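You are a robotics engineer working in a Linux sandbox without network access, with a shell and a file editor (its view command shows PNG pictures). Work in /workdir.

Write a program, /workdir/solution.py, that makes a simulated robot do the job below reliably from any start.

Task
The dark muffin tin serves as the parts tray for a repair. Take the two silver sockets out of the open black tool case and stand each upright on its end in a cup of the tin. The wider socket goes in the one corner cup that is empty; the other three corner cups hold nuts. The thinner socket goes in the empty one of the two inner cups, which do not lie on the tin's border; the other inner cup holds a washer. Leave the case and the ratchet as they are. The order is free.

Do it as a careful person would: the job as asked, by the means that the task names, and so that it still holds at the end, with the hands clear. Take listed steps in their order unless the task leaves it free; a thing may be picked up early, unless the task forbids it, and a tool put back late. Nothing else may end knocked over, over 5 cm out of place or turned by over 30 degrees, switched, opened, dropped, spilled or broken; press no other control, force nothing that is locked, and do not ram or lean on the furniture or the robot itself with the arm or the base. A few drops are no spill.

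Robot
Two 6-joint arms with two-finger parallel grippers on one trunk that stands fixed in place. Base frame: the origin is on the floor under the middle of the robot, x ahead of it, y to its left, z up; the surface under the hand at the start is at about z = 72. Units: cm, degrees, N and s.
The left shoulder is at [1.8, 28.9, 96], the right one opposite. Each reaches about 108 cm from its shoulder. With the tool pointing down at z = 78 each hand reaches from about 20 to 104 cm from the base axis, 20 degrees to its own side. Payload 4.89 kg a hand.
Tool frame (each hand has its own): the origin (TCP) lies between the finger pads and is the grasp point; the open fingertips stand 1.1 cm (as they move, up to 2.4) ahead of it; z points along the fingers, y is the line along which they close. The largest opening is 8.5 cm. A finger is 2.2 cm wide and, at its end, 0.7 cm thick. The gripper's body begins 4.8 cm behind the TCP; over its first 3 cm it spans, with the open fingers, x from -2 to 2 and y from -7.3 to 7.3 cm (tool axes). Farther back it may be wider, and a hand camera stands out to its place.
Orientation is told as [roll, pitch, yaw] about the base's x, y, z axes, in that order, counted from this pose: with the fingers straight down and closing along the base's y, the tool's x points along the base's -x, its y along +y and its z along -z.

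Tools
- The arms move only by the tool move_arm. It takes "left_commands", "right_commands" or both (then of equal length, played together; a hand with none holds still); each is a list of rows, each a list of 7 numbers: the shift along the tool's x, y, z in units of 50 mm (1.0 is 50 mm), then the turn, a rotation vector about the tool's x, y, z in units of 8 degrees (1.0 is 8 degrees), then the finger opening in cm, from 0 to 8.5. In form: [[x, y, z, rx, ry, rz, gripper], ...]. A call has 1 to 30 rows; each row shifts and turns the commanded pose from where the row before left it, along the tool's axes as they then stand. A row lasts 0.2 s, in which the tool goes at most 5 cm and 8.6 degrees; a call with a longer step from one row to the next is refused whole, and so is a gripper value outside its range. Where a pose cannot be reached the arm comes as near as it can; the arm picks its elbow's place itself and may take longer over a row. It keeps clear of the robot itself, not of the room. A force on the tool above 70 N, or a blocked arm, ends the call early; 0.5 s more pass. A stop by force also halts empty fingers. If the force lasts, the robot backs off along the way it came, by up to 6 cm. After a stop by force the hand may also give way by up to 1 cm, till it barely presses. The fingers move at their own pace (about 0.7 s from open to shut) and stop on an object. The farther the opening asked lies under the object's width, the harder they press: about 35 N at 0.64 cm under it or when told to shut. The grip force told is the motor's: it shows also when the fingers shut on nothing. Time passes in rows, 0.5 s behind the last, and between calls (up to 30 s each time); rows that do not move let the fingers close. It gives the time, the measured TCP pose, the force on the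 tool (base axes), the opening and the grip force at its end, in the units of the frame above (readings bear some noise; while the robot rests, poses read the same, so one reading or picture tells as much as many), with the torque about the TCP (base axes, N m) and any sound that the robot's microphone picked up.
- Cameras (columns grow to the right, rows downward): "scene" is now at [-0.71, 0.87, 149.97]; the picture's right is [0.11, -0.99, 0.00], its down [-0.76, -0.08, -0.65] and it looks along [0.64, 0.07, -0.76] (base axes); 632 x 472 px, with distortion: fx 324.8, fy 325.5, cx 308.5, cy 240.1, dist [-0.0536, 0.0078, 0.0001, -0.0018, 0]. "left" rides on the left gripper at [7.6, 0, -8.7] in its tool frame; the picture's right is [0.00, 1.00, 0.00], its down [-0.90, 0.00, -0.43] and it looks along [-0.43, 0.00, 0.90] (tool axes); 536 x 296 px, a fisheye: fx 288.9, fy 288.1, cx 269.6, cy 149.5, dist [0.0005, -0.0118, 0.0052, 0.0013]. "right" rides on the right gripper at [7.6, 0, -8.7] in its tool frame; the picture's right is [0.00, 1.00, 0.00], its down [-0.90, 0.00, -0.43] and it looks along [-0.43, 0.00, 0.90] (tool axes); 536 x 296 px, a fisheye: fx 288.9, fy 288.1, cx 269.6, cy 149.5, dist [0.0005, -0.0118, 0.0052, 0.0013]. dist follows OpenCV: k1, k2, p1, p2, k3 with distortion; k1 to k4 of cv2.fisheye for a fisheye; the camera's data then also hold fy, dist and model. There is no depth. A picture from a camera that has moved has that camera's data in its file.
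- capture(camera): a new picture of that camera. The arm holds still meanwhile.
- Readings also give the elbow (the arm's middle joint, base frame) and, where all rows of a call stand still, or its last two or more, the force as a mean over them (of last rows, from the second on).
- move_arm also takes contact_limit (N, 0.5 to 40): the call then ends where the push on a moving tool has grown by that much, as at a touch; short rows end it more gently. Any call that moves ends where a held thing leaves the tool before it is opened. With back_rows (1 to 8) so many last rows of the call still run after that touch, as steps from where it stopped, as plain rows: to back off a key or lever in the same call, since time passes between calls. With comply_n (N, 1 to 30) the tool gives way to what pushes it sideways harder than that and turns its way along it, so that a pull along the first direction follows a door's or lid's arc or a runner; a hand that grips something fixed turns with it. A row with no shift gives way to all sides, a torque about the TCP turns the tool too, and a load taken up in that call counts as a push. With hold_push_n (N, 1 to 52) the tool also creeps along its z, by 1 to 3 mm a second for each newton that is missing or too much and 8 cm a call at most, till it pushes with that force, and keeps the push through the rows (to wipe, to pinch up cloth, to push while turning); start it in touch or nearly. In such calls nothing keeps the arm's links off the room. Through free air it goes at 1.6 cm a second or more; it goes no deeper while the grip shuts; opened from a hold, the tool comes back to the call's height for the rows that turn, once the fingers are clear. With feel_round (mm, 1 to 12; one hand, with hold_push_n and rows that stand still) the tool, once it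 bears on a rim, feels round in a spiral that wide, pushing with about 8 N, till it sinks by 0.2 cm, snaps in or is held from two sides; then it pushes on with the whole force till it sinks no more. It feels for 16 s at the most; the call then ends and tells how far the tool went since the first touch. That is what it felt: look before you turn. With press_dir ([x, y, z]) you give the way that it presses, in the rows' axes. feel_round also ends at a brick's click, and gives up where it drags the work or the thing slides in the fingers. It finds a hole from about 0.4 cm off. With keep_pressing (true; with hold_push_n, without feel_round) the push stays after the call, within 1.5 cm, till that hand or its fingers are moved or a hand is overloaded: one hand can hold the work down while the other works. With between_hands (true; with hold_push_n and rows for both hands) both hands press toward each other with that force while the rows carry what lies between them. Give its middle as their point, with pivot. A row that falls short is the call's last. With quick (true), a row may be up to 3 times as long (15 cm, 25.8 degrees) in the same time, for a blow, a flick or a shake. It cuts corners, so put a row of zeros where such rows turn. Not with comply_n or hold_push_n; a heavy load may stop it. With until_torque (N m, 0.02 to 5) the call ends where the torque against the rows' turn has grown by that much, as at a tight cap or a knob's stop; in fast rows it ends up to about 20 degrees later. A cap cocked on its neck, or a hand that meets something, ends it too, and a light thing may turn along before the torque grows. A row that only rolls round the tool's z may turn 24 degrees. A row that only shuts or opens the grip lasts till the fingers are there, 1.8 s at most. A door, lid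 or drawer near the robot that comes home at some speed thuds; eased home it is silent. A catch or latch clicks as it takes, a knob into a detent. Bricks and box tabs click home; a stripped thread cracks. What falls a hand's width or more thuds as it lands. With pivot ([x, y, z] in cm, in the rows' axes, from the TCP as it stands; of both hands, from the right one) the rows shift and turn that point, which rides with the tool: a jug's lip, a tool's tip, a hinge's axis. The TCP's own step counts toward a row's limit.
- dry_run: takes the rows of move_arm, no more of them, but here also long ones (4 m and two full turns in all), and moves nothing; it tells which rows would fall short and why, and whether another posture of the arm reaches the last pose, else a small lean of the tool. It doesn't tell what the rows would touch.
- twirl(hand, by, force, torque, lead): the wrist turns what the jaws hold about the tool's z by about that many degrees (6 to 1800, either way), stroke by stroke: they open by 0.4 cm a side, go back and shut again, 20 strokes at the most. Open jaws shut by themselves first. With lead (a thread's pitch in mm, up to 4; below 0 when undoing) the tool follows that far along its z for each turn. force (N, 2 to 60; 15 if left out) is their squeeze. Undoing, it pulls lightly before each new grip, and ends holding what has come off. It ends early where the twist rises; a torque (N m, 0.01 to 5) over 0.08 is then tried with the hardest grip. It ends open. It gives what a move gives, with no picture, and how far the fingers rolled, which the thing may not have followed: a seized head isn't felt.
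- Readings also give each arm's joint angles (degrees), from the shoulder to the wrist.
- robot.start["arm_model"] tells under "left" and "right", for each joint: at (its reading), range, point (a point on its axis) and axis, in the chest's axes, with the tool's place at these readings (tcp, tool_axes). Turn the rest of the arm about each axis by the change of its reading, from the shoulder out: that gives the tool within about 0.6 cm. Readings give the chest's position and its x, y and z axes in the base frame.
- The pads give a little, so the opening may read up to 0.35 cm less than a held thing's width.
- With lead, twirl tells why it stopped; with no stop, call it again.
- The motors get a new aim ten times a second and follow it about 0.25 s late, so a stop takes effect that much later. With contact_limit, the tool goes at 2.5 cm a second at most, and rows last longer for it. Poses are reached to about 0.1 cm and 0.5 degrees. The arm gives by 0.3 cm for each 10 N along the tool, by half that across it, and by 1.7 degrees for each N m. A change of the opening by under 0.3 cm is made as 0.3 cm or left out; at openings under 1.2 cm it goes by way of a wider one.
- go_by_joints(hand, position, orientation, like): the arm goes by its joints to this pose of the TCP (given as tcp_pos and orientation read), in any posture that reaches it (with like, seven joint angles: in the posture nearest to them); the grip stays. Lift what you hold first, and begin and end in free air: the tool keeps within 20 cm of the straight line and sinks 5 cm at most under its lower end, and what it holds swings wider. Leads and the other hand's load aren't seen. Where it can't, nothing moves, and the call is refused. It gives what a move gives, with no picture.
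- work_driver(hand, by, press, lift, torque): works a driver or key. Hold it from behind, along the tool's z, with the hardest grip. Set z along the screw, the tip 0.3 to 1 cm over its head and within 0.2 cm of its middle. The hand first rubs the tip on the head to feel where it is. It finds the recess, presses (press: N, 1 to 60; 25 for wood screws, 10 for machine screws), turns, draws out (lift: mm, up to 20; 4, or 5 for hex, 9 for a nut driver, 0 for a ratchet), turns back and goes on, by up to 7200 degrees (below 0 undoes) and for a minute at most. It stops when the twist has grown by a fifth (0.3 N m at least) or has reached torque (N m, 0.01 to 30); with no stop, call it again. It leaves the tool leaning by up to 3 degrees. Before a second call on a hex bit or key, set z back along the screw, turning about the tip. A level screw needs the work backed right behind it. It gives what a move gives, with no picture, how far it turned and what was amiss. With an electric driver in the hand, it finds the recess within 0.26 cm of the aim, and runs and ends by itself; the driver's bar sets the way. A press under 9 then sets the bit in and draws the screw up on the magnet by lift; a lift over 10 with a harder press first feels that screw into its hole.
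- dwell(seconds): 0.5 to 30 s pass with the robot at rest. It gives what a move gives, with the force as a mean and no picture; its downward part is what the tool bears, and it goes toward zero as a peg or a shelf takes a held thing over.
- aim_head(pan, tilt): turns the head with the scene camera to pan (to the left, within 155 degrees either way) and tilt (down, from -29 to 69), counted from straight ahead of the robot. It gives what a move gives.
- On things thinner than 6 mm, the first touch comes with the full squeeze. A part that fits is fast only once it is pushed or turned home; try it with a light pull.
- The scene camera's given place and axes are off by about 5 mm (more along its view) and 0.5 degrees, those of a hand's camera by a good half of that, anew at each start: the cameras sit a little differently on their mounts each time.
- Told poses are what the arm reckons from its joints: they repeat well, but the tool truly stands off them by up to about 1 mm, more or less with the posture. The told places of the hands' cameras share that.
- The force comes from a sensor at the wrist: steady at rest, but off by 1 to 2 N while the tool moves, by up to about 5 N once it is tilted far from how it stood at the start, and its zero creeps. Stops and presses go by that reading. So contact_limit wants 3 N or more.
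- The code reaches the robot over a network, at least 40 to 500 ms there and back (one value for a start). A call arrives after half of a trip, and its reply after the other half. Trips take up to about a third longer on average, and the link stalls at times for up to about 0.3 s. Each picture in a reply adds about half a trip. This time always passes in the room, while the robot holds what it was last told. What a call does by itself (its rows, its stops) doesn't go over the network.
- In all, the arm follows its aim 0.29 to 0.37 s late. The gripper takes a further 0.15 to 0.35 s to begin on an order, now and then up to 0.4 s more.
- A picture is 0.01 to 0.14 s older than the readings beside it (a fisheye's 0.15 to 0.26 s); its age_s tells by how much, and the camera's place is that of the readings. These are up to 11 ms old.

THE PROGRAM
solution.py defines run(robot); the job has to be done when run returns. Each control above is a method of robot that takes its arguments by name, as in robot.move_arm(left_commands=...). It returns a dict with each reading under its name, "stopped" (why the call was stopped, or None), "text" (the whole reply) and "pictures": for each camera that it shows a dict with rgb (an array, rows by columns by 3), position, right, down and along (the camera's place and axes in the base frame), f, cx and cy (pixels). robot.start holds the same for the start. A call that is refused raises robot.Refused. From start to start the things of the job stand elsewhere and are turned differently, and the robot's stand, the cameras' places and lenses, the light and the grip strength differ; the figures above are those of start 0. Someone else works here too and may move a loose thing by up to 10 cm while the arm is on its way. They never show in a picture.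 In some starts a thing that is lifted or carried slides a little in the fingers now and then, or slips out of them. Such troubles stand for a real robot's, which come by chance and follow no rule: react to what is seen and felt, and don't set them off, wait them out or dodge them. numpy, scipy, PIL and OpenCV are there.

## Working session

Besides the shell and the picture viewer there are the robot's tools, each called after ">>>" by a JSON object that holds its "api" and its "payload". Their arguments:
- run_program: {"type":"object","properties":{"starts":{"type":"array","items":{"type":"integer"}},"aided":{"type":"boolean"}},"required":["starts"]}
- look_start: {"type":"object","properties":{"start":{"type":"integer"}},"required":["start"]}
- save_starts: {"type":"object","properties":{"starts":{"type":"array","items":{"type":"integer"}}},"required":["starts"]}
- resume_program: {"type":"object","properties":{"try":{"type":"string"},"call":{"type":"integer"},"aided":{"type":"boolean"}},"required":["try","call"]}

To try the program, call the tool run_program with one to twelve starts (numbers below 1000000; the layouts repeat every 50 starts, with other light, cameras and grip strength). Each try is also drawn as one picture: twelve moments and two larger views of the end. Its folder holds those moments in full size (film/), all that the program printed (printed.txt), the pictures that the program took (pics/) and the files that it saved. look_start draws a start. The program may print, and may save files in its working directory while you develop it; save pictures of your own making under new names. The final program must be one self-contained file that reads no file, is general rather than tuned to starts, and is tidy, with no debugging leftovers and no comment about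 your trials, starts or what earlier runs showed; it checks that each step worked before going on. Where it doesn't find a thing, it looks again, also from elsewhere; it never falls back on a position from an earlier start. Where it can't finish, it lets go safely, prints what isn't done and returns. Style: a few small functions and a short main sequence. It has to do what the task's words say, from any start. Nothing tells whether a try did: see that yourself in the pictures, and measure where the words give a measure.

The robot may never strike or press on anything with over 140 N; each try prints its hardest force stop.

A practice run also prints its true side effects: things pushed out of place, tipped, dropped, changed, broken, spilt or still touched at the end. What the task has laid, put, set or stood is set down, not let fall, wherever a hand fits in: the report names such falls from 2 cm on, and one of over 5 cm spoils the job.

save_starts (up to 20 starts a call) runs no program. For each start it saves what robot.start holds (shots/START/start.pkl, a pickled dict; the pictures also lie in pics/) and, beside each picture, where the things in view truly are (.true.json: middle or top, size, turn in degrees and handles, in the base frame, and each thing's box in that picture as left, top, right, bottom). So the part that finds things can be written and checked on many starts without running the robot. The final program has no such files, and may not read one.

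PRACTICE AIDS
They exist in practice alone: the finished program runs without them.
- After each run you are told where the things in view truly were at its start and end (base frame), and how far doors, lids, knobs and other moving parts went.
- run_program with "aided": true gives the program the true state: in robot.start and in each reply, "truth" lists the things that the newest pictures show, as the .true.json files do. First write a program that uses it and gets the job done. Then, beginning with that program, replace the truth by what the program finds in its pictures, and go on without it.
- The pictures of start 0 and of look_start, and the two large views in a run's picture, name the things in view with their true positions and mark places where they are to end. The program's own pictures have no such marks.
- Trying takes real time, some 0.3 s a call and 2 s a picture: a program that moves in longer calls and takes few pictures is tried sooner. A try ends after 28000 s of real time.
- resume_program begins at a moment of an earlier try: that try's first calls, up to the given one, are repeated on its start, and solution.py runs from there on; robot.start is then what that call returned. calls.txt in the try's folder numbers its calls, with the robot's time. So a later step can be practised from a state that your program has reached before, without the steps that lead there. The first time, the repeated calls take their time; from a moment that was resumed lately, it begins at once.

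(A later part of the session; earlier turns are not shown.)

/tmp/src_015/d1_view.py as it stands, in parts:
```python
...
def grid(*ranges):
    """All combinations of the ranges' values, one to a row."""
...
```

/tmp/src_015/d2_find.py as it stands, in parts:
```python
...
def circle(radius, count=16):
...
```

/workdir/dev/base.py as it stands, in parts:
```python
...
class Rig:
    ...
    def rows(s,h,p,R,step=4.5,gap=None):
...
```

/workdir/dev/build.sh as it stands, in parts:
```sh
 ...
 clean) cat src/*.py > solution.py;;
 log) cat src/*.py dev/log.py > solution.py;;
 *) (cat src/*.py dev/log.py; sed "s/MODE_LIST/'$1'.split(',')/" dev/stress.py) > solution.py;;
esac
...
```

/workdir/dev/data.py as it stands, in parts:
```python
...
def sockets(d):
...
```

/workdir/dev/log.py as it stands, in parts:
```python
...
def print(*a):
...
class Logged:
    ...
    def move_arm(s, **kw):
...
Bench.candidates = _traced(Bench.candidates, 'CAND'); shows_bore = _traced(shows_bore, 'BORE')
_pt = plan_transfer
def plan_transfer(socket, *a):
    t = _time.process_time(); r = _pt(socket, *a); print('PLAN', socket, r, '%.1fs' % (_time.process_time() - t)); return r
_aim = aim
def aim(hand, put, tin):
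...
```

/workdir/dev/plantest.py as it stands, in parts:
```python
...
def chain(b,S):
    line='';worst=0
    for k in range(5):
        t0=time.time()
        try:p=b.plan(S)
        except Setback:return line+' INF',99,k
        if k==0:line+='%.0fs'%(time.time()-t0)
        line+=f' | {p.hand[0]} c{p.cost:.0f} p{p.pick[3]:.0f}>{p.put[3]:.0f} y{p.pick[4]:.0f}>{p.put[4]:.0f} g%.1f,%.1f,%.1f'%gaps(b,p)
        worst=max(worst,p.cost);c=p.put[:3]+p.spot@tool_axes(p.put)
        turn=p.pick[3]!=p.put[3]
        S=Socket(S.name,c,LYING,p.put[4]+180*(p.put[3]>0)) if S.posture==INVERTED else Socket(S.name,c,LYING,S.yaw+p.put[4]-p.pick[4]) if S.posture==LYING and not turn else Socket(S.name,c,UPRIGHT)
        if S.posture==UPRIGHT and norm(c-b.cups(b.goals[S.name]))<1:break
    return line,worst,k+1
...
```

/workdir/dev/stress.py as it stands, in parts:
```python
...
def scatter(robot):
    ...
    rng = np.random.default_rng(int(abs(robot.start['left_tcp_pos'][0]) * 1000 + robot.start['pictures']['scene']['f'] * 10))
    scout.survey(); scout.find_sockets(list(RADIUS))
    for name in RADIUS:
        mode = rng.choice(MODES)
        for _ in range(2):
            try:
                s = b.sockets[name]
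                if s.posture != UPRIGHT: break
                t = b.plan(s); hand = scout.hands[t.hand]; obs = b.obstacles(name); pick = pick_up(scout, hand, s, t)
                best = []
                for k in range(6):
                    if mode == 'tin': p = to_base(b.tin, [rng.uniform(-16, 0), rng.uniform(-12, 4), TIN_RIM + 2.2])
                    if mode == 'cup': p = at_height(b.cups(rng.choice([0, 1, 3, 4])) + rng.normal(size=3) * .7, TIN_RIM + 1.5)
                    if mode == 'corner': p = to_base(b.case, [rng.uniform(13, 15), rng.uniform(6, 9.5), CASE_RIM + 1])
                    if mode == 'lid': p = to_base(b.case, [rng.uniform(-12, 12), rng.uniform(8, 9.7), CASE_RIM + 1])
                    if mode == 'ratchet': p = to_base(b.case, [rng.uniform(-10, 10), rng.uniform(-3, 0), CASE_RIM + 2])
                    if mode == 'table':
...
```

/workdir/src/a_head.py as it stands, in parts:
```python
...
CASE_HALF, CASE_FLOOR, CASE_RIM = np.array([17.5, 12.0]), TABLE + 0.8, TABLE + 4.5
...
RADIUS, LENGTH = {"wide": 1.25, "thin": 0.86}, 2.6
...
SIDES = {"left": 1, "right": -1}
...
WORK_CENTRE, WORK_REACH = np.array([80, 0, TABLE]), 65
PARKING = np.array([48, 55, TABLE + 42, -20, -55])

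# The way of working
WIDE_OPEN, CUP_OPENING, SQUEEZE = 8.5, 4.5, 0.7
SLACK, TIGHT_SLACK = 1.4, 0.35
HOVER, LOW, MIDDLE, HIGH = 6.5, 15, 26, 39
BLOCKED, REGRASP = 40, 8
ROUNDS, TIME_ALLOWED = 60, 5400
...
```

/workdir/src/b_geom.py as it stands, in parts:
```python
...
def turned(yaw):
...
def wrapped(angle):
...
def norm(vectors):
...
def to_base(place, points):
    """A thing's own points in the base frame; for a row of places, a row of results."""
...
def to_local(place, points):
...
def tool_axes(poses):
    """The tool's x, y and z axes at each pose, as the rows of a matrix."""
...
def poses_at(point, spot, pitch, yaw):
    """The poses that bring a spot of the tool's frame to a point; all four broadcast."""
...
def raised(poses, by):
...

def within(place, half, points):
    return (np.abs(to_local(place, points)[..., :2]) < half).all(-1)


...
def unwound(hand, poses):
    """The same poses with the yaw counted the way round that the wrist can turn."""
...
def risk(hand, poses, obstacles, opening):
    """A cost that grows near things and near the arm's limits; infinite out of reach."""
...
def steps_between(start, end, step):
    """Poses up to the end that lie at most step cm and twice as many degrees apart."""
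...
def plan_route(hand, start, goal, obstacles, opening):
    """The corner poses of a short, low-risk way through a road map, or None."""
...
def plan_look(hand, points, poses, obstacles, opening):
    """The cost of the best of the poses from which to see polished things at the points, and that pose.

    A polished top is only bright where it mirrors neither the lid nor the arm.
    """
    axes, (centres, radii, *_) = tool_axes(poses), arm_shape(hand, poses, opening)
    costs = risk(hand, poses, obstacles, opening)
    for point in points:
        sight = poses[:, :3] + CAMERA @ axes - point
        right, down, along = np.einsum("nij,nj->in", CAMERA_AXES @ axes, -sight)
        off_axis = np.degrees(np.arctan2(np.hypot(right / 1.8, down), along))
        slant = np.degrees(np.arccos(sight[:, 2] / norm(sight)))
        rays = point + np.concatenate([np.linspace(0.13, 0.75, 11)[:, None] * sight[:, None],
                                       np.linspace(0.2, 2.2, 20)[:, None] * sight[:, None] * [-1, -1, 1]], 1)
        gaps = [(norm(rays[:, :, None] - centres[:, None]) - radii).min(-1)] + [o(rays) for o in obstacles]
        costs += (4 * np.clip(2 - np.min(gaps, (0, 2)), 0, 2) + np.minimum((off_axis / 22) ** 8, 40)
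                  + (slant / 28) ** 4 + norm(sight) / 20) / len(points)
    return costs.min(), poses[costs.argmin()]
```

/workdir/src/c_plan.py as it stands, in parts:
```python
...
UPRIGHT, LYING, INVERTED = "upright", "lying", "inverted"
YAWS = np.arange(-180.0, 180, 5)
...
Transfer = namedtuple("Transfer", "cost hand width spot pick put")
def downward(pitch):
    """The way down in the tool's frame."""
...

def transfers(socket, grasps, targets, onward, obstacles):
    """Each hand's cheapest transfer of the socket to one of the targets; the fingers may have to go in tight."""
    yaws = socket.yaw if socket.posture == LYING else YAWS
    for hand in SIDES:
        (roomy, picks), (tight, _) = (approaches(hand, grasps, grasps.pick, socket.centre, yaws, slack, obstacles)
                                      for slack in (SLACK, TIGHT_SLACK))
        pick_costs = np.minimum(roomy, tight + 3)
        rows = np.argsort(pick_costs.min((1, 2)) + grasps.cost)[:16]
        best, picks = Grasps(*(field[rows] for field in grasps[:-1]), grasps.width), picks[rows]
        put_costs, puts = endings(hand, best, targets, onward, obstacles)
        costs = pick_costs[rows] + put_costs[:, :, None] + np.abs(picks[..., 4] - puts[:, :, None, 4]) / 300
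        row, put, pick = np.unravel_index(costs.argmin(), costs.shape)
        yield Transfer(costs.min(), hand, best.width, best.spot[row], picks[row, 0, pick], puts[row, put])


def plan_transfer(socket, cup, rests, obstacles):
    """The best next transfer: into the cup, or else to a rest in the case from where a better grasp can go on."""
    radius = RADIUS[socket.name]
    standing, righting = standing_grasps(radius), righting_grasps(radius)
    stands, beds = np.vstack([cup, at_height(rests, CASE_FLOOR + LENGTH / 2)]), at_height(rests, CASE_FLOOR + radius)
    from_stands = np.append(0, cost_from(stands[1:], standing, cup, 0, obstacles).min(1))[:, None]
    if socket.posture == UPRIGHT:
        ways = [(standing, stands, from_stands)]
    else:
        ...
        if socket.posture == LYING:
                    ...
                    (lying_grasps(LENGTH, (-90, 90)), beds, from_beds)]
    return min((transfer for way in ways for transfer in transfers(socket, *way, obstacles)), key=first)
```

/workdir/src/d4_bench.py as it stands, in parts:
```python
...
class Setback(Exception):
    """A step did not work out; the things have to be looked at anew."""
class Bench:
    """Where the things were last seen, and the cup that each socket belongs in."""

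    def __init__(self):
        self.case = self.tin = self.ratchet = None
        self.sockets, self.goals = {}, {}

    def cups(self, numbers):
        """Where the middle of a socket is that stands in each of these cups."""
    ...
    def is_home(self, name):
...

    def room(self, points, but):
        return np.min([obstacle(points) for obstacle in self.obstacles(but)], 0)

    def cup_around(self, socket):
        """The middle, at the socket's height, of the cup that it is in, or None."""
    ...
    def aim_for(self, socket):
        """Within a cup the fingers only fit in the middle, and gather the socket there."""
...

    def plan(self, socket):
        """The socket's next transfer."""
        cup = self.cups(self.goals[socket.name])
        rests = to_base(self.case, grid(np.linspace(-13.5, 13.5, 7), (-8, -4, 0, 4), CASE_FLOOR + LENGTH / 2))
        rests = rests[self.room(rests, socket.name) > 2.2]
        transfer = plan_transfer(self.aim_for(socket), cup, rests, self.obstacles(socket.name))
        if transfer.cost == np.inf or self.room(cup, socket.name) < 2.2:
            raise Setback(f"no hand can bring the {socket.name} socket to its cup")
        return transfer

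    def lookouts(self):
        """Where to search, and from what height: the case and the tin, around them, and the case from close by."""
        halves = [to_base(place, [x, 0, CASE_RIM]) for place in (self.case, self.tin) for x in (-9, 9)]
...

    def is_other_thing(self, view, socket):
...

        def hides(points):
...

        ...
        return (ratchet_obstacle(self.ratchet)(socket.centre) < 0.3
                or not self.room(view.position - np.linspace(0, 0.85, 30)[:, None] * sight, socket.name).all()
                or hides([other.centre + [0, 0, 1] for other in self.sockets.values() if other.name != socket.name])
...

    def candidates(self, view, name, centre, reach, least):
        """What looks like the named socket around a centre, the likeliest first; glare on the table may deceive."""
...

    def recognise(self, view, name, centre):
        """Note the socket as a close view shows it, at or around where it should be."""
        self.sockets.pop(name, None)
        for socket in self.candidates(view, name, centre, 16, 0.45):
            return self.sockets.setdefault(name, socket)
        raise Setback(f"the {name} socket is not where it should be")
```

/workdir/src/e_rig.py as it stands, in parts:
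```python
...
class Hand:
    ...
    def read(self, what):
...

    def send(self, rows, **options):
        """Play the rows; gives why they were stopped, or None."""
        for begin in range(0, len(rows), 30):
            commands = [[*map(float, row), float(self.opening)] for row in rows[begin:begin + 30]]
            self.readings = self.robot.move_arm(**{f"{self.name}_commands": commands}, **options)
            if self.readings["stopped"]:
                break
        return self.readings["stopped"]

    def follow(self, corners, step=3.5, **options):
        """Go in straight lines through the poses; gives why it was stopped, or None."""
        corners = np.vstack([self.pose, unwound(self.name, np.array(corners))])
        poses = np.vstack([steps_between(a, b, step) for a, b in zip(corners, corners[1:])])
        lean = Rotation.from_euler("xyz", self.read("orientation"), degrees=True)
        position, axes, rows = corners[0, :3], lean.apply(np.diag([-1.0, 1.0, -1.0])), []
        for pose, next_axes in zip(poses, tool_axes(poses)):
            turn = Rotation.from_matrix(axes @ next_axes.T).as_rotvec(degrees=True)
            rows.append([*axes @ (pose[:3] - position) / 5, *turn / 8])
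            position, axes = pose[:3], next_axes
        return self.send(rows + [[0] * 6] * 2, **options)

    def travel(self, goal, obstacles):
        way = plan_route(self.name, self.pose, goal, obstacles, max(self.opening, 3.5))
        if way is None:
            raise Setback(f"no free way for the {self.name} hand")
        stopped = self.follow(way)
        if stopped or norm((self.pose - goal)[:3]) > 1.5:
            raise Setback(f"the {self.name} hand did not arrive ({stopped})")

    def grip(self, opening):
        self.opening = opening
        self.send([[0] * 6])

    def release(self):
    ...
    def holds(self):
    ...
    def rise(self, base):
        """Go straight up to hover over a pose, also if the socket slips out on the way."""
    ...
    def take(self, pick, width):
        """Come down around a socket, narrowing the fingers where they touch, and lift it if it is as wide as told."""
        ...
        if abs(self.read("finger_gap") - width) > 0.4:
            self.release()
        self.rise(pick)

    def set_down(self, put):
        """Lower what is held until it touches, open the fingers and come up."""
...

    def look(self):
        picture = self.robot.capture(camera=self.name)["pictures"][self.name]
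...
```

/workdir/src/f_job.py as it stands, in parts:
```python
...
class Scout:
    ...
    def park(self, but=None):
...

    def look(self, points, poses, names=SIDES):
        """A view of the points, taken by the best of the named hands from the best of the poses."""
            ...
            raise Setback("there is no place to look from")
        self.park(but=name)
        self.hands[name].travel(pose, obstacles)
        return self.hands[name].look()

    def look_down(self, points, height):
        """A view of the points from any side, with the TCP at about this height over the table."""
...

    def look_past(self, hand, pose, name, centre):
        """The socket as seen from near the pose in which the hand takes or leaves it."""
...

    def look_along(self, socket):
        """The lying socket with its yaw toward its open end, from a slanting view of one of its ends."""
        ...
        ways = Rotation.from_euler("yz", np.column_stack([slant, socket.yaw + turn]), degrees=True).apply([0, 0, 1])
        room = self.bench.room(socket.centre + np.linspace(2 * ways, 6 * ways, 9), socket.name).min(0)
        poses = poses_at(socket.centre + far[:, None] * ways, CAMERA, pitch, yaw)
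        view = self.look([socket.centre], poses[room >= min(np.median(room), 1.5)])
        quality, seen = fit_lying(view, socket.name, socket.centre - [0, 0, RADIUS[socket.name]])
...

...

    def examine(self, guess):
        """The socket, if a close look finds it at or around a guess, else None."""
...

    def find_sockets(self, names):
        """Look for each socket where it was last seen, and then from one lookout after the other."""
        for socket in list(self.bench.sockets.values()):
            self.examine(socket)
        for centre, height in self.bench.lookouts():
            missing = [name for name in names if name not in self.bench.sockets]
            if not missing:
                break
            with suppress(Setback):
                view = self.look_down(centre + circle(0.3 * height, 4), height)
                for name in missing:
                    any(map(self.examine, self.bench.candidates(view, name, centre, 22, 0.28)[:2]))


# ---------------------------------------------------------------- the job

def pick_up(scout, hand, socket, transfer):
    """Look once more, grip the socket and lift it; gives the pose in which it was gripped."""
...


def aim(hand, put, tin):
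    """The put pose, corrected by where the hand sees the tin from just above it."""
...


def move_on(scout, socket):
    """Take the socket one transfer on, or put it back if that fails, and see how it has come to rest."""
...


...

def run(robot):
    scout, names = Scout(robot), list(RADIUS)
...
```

```bash
cd /workdir && python - <<'E'
p='src/b_geom.py';s=open(p).read()
s=s.replace("np.linspace(0.2, 2.2, 20)","np.linspace(0.13, 2.2, 21)")
open(p,'w').write(s)
p='src/a_head.py';s=open(p).read()
s=s.replace("8.5, 4.5, 0.7","8.5, 4.0, 0.7").replace("BLOCKED, REGRASP = 40, 8","BLOCKED, REGRASP, DRAG, RETRY = 40, 8, 38, 5")
open(p,'w').write(s)

p='src/c_plan.py';s=open(p).read()
s=s.replace('''def transfers(socket, grasps, targets, onward, obstacles):''','''def repeats(poses, tried):
    """A cost for poses that are like those tried in vain before."""
    return sum(RETRY * np.exp(-norm((poses - pose) / [2, 2, 2, 25, 25]) ** 2) for pose in tried)


def transfers(socket, grasps, targets, onward, obstacles, tried):''')
s=s.replace("pick_costs = np.minimum(roomy, tight + 3)","pick_costs = np.minimum(roomy, tight + 3) + repeats(picks, tried)")
s=s.replace("def plan_transfer(socket, cup, rests, obstacles):","def plan_transfer(socket, cup, rests, obstacles, tried):")
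s=s.replace("transfers(socket, *way, obstacles))","transfers(socket, *way, obstacles, tried))")
s+='''

def plan_drag(socket, obstacles, tried):
    """The best way to draw the socket into the open with shut fingertips on its top: a transfer of no width."""
    lying = socket.posture == LYING
    ways = circle(4, 2 if lying else 8) @ turned(socket.yaw).T
    way = max(ways, key=lambda way: room(obstacles, socket.centre + np.linspace(0, way, 9)).sum())
    top = socket.centre + [0, 0, RADIUS[socket.name] if lying else LENGTH / 2]
    picks = poses_at(top, [0, 0, 2.35], *grid(range(-20, 31, 5), YAWS).T)
    puts, drags = picks + [*way, 0, 0], []
    for hand in SIDES:
        costs = risk(hand, np.array([picks, puts, raised(picks, HOVER), raised(puts, HOVER)]), obstacles, 0).max(0)
        costs[costs > BLOCKED] = np.inf
        costs += DRAG + (picks[:, 3] / 15) ** 2 + repeats(unwound(hand, picks), tried)
        drags.append(Transfer(costs.min(), hand, 0, np.array([0, 0, 3.5]), picks[costs.argmin()], puts[costs.argmin()]))
    return min(drags, key=first)
'''
open(p,'w').write(s)

p='src/b_geom.py';s=open(p).read()
s=s.replace('''def within(place''','''def room(obstacles, points):
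    return np.min([obstacle(points) for obstacle in obstacles], 0)


def within(place''')
open(p,'w').write(s)

p='src/d4_bench.py';s=open(p).read()
s=s.replace('''    def room(self, points, but):
        return np.min([obstacle(points) for obstacle in self.obstacles(but)], 0)

''','')
s=s.replace("self.sockets, self.goals = {}, {}","self.sockets, self.goals, self.tried = {}, {}, []")
s=s.replace('"""Where the things were last seen, and the cup that each socket belongs in."""','"""Where the things were last seen, the cup that each socket belongs in, and the poses tried in vain."""')
a=s.index('    def plan(');b=s.index('    def lookouts')
s=s[:a]+'''    def plan(self, socket):
        """The socket's next transfer."""
        cup, obstacles = self.cups(self.goals[socket.name]), self.obstacles(socket.name)
        rests = to_base(self.case, grid(np.linspace(-13.5, 13.5, 7), (-8, -4, 0, 4), CASE_FLOOR + LENGTH / 2))
        rests = rests[room(obstacles, rests) > 2.2]
        transfer = min(plan_transfer(self.aim_for(socket), cup, rests, obstacles, self.tried),
                       plan_drag(socket, obstacles, self.tried), key=first)
        if transfer.cost == np.inf or room(obstacles, cup) < 2.2:
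            raise Setback(f"no hand can bring the {socket.name} socket to its cup")
        return transfer

'''+s[b:]
s=s.replace("not self.room(view.position - np.linspace(0, 0.85, 30)[:, None] * sight, socket.name).all()","not room(self.obstacles(socket.name), view.position - np.linspace(0, 0.85 * sight, 30)).all()")
a=s.index('    def recognise')
s=s[:a]+'''    def recognise(self, view, name, centre):
        """Note and give the socket as a close view shows it, at or around where it should be; else None."""
        self.sockets.pop(name, None)
        found = self.candidates(view, name, centre, 16, 0.45)
        return self.sockets.setdefault(name, found[0]) if found else None
'''
open(p,'w').write(s)

p='src/e_rig.py';s=open(p).read()
a=s.index('    def send(');b=s.index('    def grip(')
s=s[:a]+'''    def send(self, rows, **options):
        """Play the rows; gives why they were stopped, or None."""
        commands = [[*map(float, row), float(self.opening)] for row in rows]
        self.readings = self.robot.move_arm(**{f"{self.name}_commands": commands}, **options)
        return self.readings["stopped"]

    def rows_through(self, poses):
        lean = Rotation.from_euler("xyz", self.read("orientation"), degrees=True)
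        position, axes = self.pose[:3], lean.apply(np.diag([-1.0, 1.0, -1.0]))
        for pose, next_axes in zip(poses, tool_axes(poses)):
            turn = Rotation.from_matrix(axes @ next_axes.T).as_rotvec(degrees=True)
            yield [*axes @ (pose[:3] - position) / 5, *turn / 8]
            position, axes = pose[:3], next_axes

    def follow(self, corners, step=3.5, **options):
        """Go in straight lines through the poses; gives why it did not get there, or None."""
        corners = np.vstack([self.pose, unwound(self.name, np.array(corners))])
        poses = np.vstack([steps_between(a, b, step) for a, b in zip(corners, corners[1:])])
        for part in np.split(poses, range(28, len(poses), 28)):
            stopped = self.send([*self.rows_through(part), STILL, STILL], **options)
            if stopped or norm((self.pose - part[-1])[:3]) > 1.5:
                return stopped or "out of reach"
        return None

    def travel(self, goal, obstacles):
        way = plan_route(self.name, self.pose, goal, obstacles, max(self.opening, 3.5))
        hindrance = "no free way" if way is None else self.follow(way)
        if hindrance:
            raise Setback(f"the {self.name} hand did not arrive ({hindrance})")

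'''+s[b:]
s=s.replace("self.send([[0] * 6])","self.send([STILL])")
s=s.replace('''    def look(self):''','''    def drag(self, start, end):
        """Come down on a socket and draw it along under a light press."""
        if self.follow([raised(start, -0.5)], 0.3, contact_limit=4):
            self.follow([self.pose + end - start], 0.3, hold_push_n=5)
        self.rise(self.pose)

    def look(self):''')
open(p,'w').write(s)
p='src/a_head.py';s=open(p).read()
s=s.replace("PARKING = np","STILL = [0] * 6\nPARKING = np")
open(p,'w').write(s)

p='src/f_job.py';s=open(p).read()
s=s.replace('''    def look(self, points''','''    def go(self, hand, pose):
        self.park(but=hand.name)
        hand.travel(pose, self.bench.obstacles())

    def look(self, points''')
s=s.replace('''        self.park(but=name)
        self.hands[name].travel(pose, obstacles)
''','''        self.go(self.hands[name], pose)
''')
a=s.index('    def look_past(');b=s.index('    def look_along')
s=s[:a]+'''    def examine(self, name, centre):
        """The socket, if a close look from any side finds it at or around a centre; else None."""
        self.bench.sockets.pop(name, None)
        return self.bench.recognise(self.look_down([centre + [0, 0, 1]], LOW), name, centre)

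    def look_past(self, hand, pose, name, centre):
        """The socket as seen from near the pose in which the hand takes or leaves it, or from elsewhere; else None."""
        poses = pose + self.rng.uniform([-10, -10, 7, -10, -10], [10, 10, 14, 10, 10], (500, 5))
        poses[:, 3] -= pose[3] * self.rng.uniform(0, not 0 <= pose[3] <= 30, 500)
        view = self.look([centre + [0, 0, 1]], poses, [hand.name])
        return self.bench.recognise(view, name, centre) or self.examine(name, centre)

'''+s[b:]
a=s.index('    def examine(self, guess');b=s.index('# ---------------------------------------------------------------- the job')
s=s[:a]+'''    def find_sockets(self, names):
        """Look for each socket where it was last seen, and then from one lookout after the other."""
        for socket in list(self.bench.sockets.values()):
            self.examine(socket.name, socket.centre)
        for centre, height in self.bench.lookouts():
            missing = [name for name in names if name not in self.bench.sockets]
            if not missing:
                break
            with suppress(Setback):
                view = self.look_down(centre + circle(0.3 * height, 4), height)
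                for name in missing:
                    guesses = self.bench.candidates(view, name, centre, 22, 0.28)
                    any(self.examine(name, guess.centre) for guess in guesses[:2])


'''+s[b:]
s=s.replace('''        room = self.bench.room(socket.centre + np.linspace(2 * ways, 6 * ways, 9), socket.name).min(0)''','''        clear = room(self.bench.obstacles(socket.name), socket.centre + np.linspace(2 * ways, 6 * ways, 9)).min(0)''')
s=s.replace("poses[room >= min(np.median(room), 1.5)]","poses[clear >= min(np.median(clear), 1.5)]")
a=s.index('def pick_up(');b=s.index('def aim(')
s=s[:a]+'''def approach(scout, hand, socket, transfer):
    """Look once more and come to hover over the socket; gives the pose in which to take it."""
    bench, seen = scout.bench, scout.look_past(hand, transfer.pick, socket.name, socket.centre)
    turn = seen and wrapped(2 * (seen.yaw - socket.yaw)) / 2
    if not seen or seen.posture != socket.posture or norm(seen.centre - socket.centre) > 0.8 or abs(turn) > 10:
        raise Setback(f"the {socket.name} socket is not as it was seen before")
    pick = poses_at(bench.aim_for(seen).centre, transfer.spot, transfer.pick[3], transfer.pick[4] + turn)
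    hand.opening = transfer.width and (transfer.width + SLACK if bench.cup_around(seen) is None else CUP_OPENING)
    scout.go(hand, raised(pick, HOVER))
    return pick


'''+s[b:]
a=s.index('def move_on(');b=s.index('def run(')
s=s[:a]+'''def carry(bench, hand, name, pick, put):
    """Set the held socket down in its new place or, failing that, where it came from."""
    try:
        hand.travel(raised(put, HOVER), bench.obstacles(name))
        hand.set_down(aim(hand, put, bench.tin))
    finally:
        if hand.holds():
            with suppress(Setback):
                hand.travel(raised(pick, HOVER), bench.obstacles(name))
            hand.set_down(raised(hand.pose, pick[2] - hand.pose[2]))


def move_on(scout, socket):
    """Take the socket one transfer on, and see how it has come to rest."""
    if socket.posture == LYING:
        socket = scout.look_along(socket)
    transfer = scout.bench.plan(socket)
    hand = scout.hands[transfer.hand]
    scout.bench.tried.append(transfer.pick)
    pick = approach(scout, hand, socket, transfer)
    if not transfer.width:
        hand.drag(pick, transfer.put - transfer.pick)
    elif hand.take(pick, transfer.width):
        scout.bench.tried.pop()
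        carry(scout.bench, hand, socket.name, pick, transfer.put)
    else:
        raise Setback(f"the {socket.name} socket is not in the fingers")
    scout.look_past(hand, transfer.put, socket.name, transfer.put[:3] + transfer.spot @ tool_axes(transfer.put))


def bring_home(scout, name):
    for _ in range(6):
        if name in scout.bench.sockets and not scout.bench.is_home(name):
            move_on(scout, scout.bench.sockets[name])
    if not scout.bench.is_home(name):
        raise Setback(f"the {name} socket is not seen to stand in its cup")


'''+s[b:]
open(p,'w').write(s)

p='src/e_rig.py';s=open(p).read()
s=s.replace('''            self.release()
        self.rise(pick)
''','''            self.release()
        self.rise(pick)
        return self.holds()
''')
s=s.replace('''    def drag(self, start, end):''','''    def drag(self, start, way):''').replace("self.pose + end - start","self.pose + way")
open(p,'w').write(s)

p='src/c_plan.py';s=open(p).read()
a=s.index('    top = socket.centre + [0, 0, RADIUS')
s=s[:a]+'''    pitch, yaw = grid(range(-20, 31, 5), YAWS).T
    spots, drags = [0, 0, 2.35] + (RADIUS[socket.name] if lying else LENGTH / 2) * downward(pitch), []
    for hand in SIDES:
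        picks, puts = (unwound(hand, poses_at(socket.centre + shift, spots, pitch, yaw)) for shift in (0, way))
        costs = risk(hand, np.array([picks, puts, raised(picks, HOVER), raised(puts, HOVER)]), obstacles, 0).max(0)
        costs = np.where(costs < BLOCKED, costs, np.inf) + DRAG + (pitch / 15) ** 2 + repeats(picks, tried)
        drags.append(Transfer(costs.min(), hand, 0, *(rows[costs.argmin()] for rows in (spots, picks, puts))))
    return min(drags, key=first)
'''
open(p,'w').write(s)
p='dev/log.py';s=open(p).read()
a=s.index('_pt = plan_transfer');b=s.index('_aim = aim')
s=s[:a]+'''_pt = Bench.plan
def _plan(self, socket):
    t = _time.process_time(); r = _pt(self, socket); print('PLAN', socket, 'loc', to_local(self.case, socket.centre)[:2], r, '%.1fs' % (_time.process_time() - t)); return r
Bench.plan = _plan
'''+s[b:]
open(p,'w').write(s)
p='dev/stress.py';s=open(p).read()
s=s.replace("pick = pick_up(scout, hand, s, t)","pick = approach(scout, hand, s, t)\n                if not hand.take(pick, t.width): raise Setback('not held')")
open(p,'w').write(s)
p='dev/plantest.py';s=open(p).read()
s=s.replace("c{p.cost:.0f}","c{p.cost:.0f}{'' if p.width else ' DRAG'}").replace("line+=f' |",'line+=f" |').replace("%.1f'%gaps",'%.1f"%gaps')
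open(p,'w').write(s)
E
(timeout 560 python dev/plantest.py l 1 20 23 > /tmp/a.txt & timeout 560 python dev/plantest.py l 25 27 28 > /tmp/b.txt; wait); python dev/plantest.py s 28 27 >> /tmp/b.txt;  cat /tmp/a.txt /tmp/b.txt
```

```text
1 wide [15.2  7.3] 4 8s | l c42 DRAG p-20>-20 y-50>-50 g4.2,0.3,2.4 | l c22 p-20>-20 y-4>-30 g3.2,1.5,3.7 | l c12 p50>-16 y-120>-120 g2.4,1.6,0.0
1 thin [-4.4  7.2] -33 7s | l c10 p50>-22 y-131>-80 g2.4,1.8,1.7 | r c2 p10>10 y-100>-100 g2.6,1.7,0.5
20 wide [15.2  9.6] -79 10s | r c75 DRAG p30>30 y135>135 g0.5,0.4,-0.3 | l c18 p-15>51 y-1>90 g1.6,-0.3,1.7 | l c5 p10>10 y-130>-130 g3.6,2.6,0.2
20 thin [-9.9  9.7] 175 10s | l c22 p-20>-20 y-17>-0 g2.9,1.0,2.8 | l c10 p55>-17 y90>40 g2.6,1.2,0.1
23 wide [10.7  5.8] 70 8s | r c43 DRAG p30>30 y-105>-105 g4.4,1.7,2.3 | r c33 p-20>-20 y33>155 g0.8,1.9,3.3 | r c14 p-25>41 y65>-45 g1.9,2.1,2.3 | r c5 p10>10 y20>20 g3.4,3.0,0.2
23 thin [-2.6  9.3] -102 7s | r c11 p40>-32 y-49>65 g2.3,0.6,2.2 | r c1 p15>15 y-90>-90 g3.1,3.2,0.5
25 wide [13.1  3.9] -122 9s | r c24 p45>-21 y-109>-105 g0.6,1.2,-0.0
25 thin [3.  8.4] 103 9s | r c40 DRAG p-20>-20 y75>75 g3.7,1.7,4.6 | r c20 p-20>-20 y26>110 g3.1,1.6,3.6 | r c10 p-35>37 y20>-25 g2.3,1.7,1.7 | r c1 p15>15 y-10>-10 g3.1,1.4,0.5
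27 wide [14.7  9.6] 71 7s | l c40 DRAG p-15>-15 y-100>-100 g2.3,0.5,1.8 | l c28 p-20>-20 y-12>-120 g2.1,0.7,2.9 | l c15 p-20>46 y-30>25 g3.2,2.5,1.4 | l c7 p20>20 y30>135 g2.3,1.3,0.2
27 thin [-7.6  0.9] -108 8s | l c16 p-20>52 y-101>20 g2.1,0.9,1.4 | r c6 p25>25 y190>140 g1.7,0.9,0.4
28 wide [13.6  5.1] 127 7s | l c74 p50>50 y-155>-95 g-1.1,1.8,1.5 | r c14 p-25>41 y-5>-55 g2.3,1.7,0.9 | r c5 p10>10 y-35>-35 g3.6,1.4,0.2
28 thin [-4.3  4.2] 162 6s | r c17 p-20>52 y-30>-60 g1.4,0.4,1.4 | r c2 p10>10 y-40>-40 g3.4,1.4,0.5
28 wide [13.1  6. ] 12 3s | l c58 p55>55 y-150>-175 g-0.7,1.5,0.9 | r c5 p20>20 y-100>-100 g3.0,4.2,0.2
(28t1) (27w1) (27t1) 
```

```bash
cd /workdir && ls && ls src dev runs | head -120 && wc -l src/*.py && cat dev/build.sh
```

```text
dev
pics
runs
shots
solution.py
src
start0
dev:
a_head_old.py
aided.py
b_geom_old.py
base.py
brief.py
build.sh
c_plan_old.py
c_plan_old2.py
data.py
deep.py
drop.py
feas.py
feas2.py
feas3.py
kin0.py
lay.py
log.py
m0.png
m10.png
m20.png
miss.py
mont.py
plantest.py
probe.py
rect.py
stress.py
summ.py
summ2.py
t1.py
t10.py
t2.py
t3.py
t4.py
t5.py
t6.py
t7.py
t8.py
t9.py
v.png
v1.png

runs:
003_start3
004_start15
004_start2
004_start32
005_start0
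005_start11
005_start17
005_start24
005_start28
005_start4
006_start0
006_start14
006_start23
006_start27
006_start28
006_start9
007_start2
007_start22
007_start31
008_start36
009_start1
009_start24
009_start35
010_start0
010_start10
010_start12
010_start14
010_start22
010_start28
010_start3
010_start5
010_start6
010_start7
010_start8
010_start9
011_start22
011_start3
011_start7
012_start28
013_start13
013_start16
014_start68
014_start69
015_start69
015_start70
015_start71
015_start75
015_start76
015_start79
015_start80
015_start83
015_start84
015_start87
016_start13
016_start69
016_start70
016_start79
017_start105
017_start106
017_start114
017_start116
017_start124
017_start135
018_start116

src:
a_head.py
b_geom.py
c_plan.py
d1_view.py
d2_find.py
d3_sock.py
d4_bench.py
e_rig.py
f_job.py
   43 src/a_head.py
  234 src/b_geom.py
  124 src/c_plan.py
   87 src/d1_view.py
  110 src/d2_find.py
   75 src/d3_sock.py
   91 src/d4_bench.py
   96 src/e_rig.py
  197 src/f_job.py
 1057 total
cd /workdir
case $1 in
 clean) cat src/*.py > solution.py;;
 log) cat src/*.py dev/log.py > solution.py;;
 *) (cat src/*.py dev/log.py; sed "s/MODE_LIST/'$1'.split(',')/" dev/stress.py) > solution.py;;
esac
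python -c "import solution"
```

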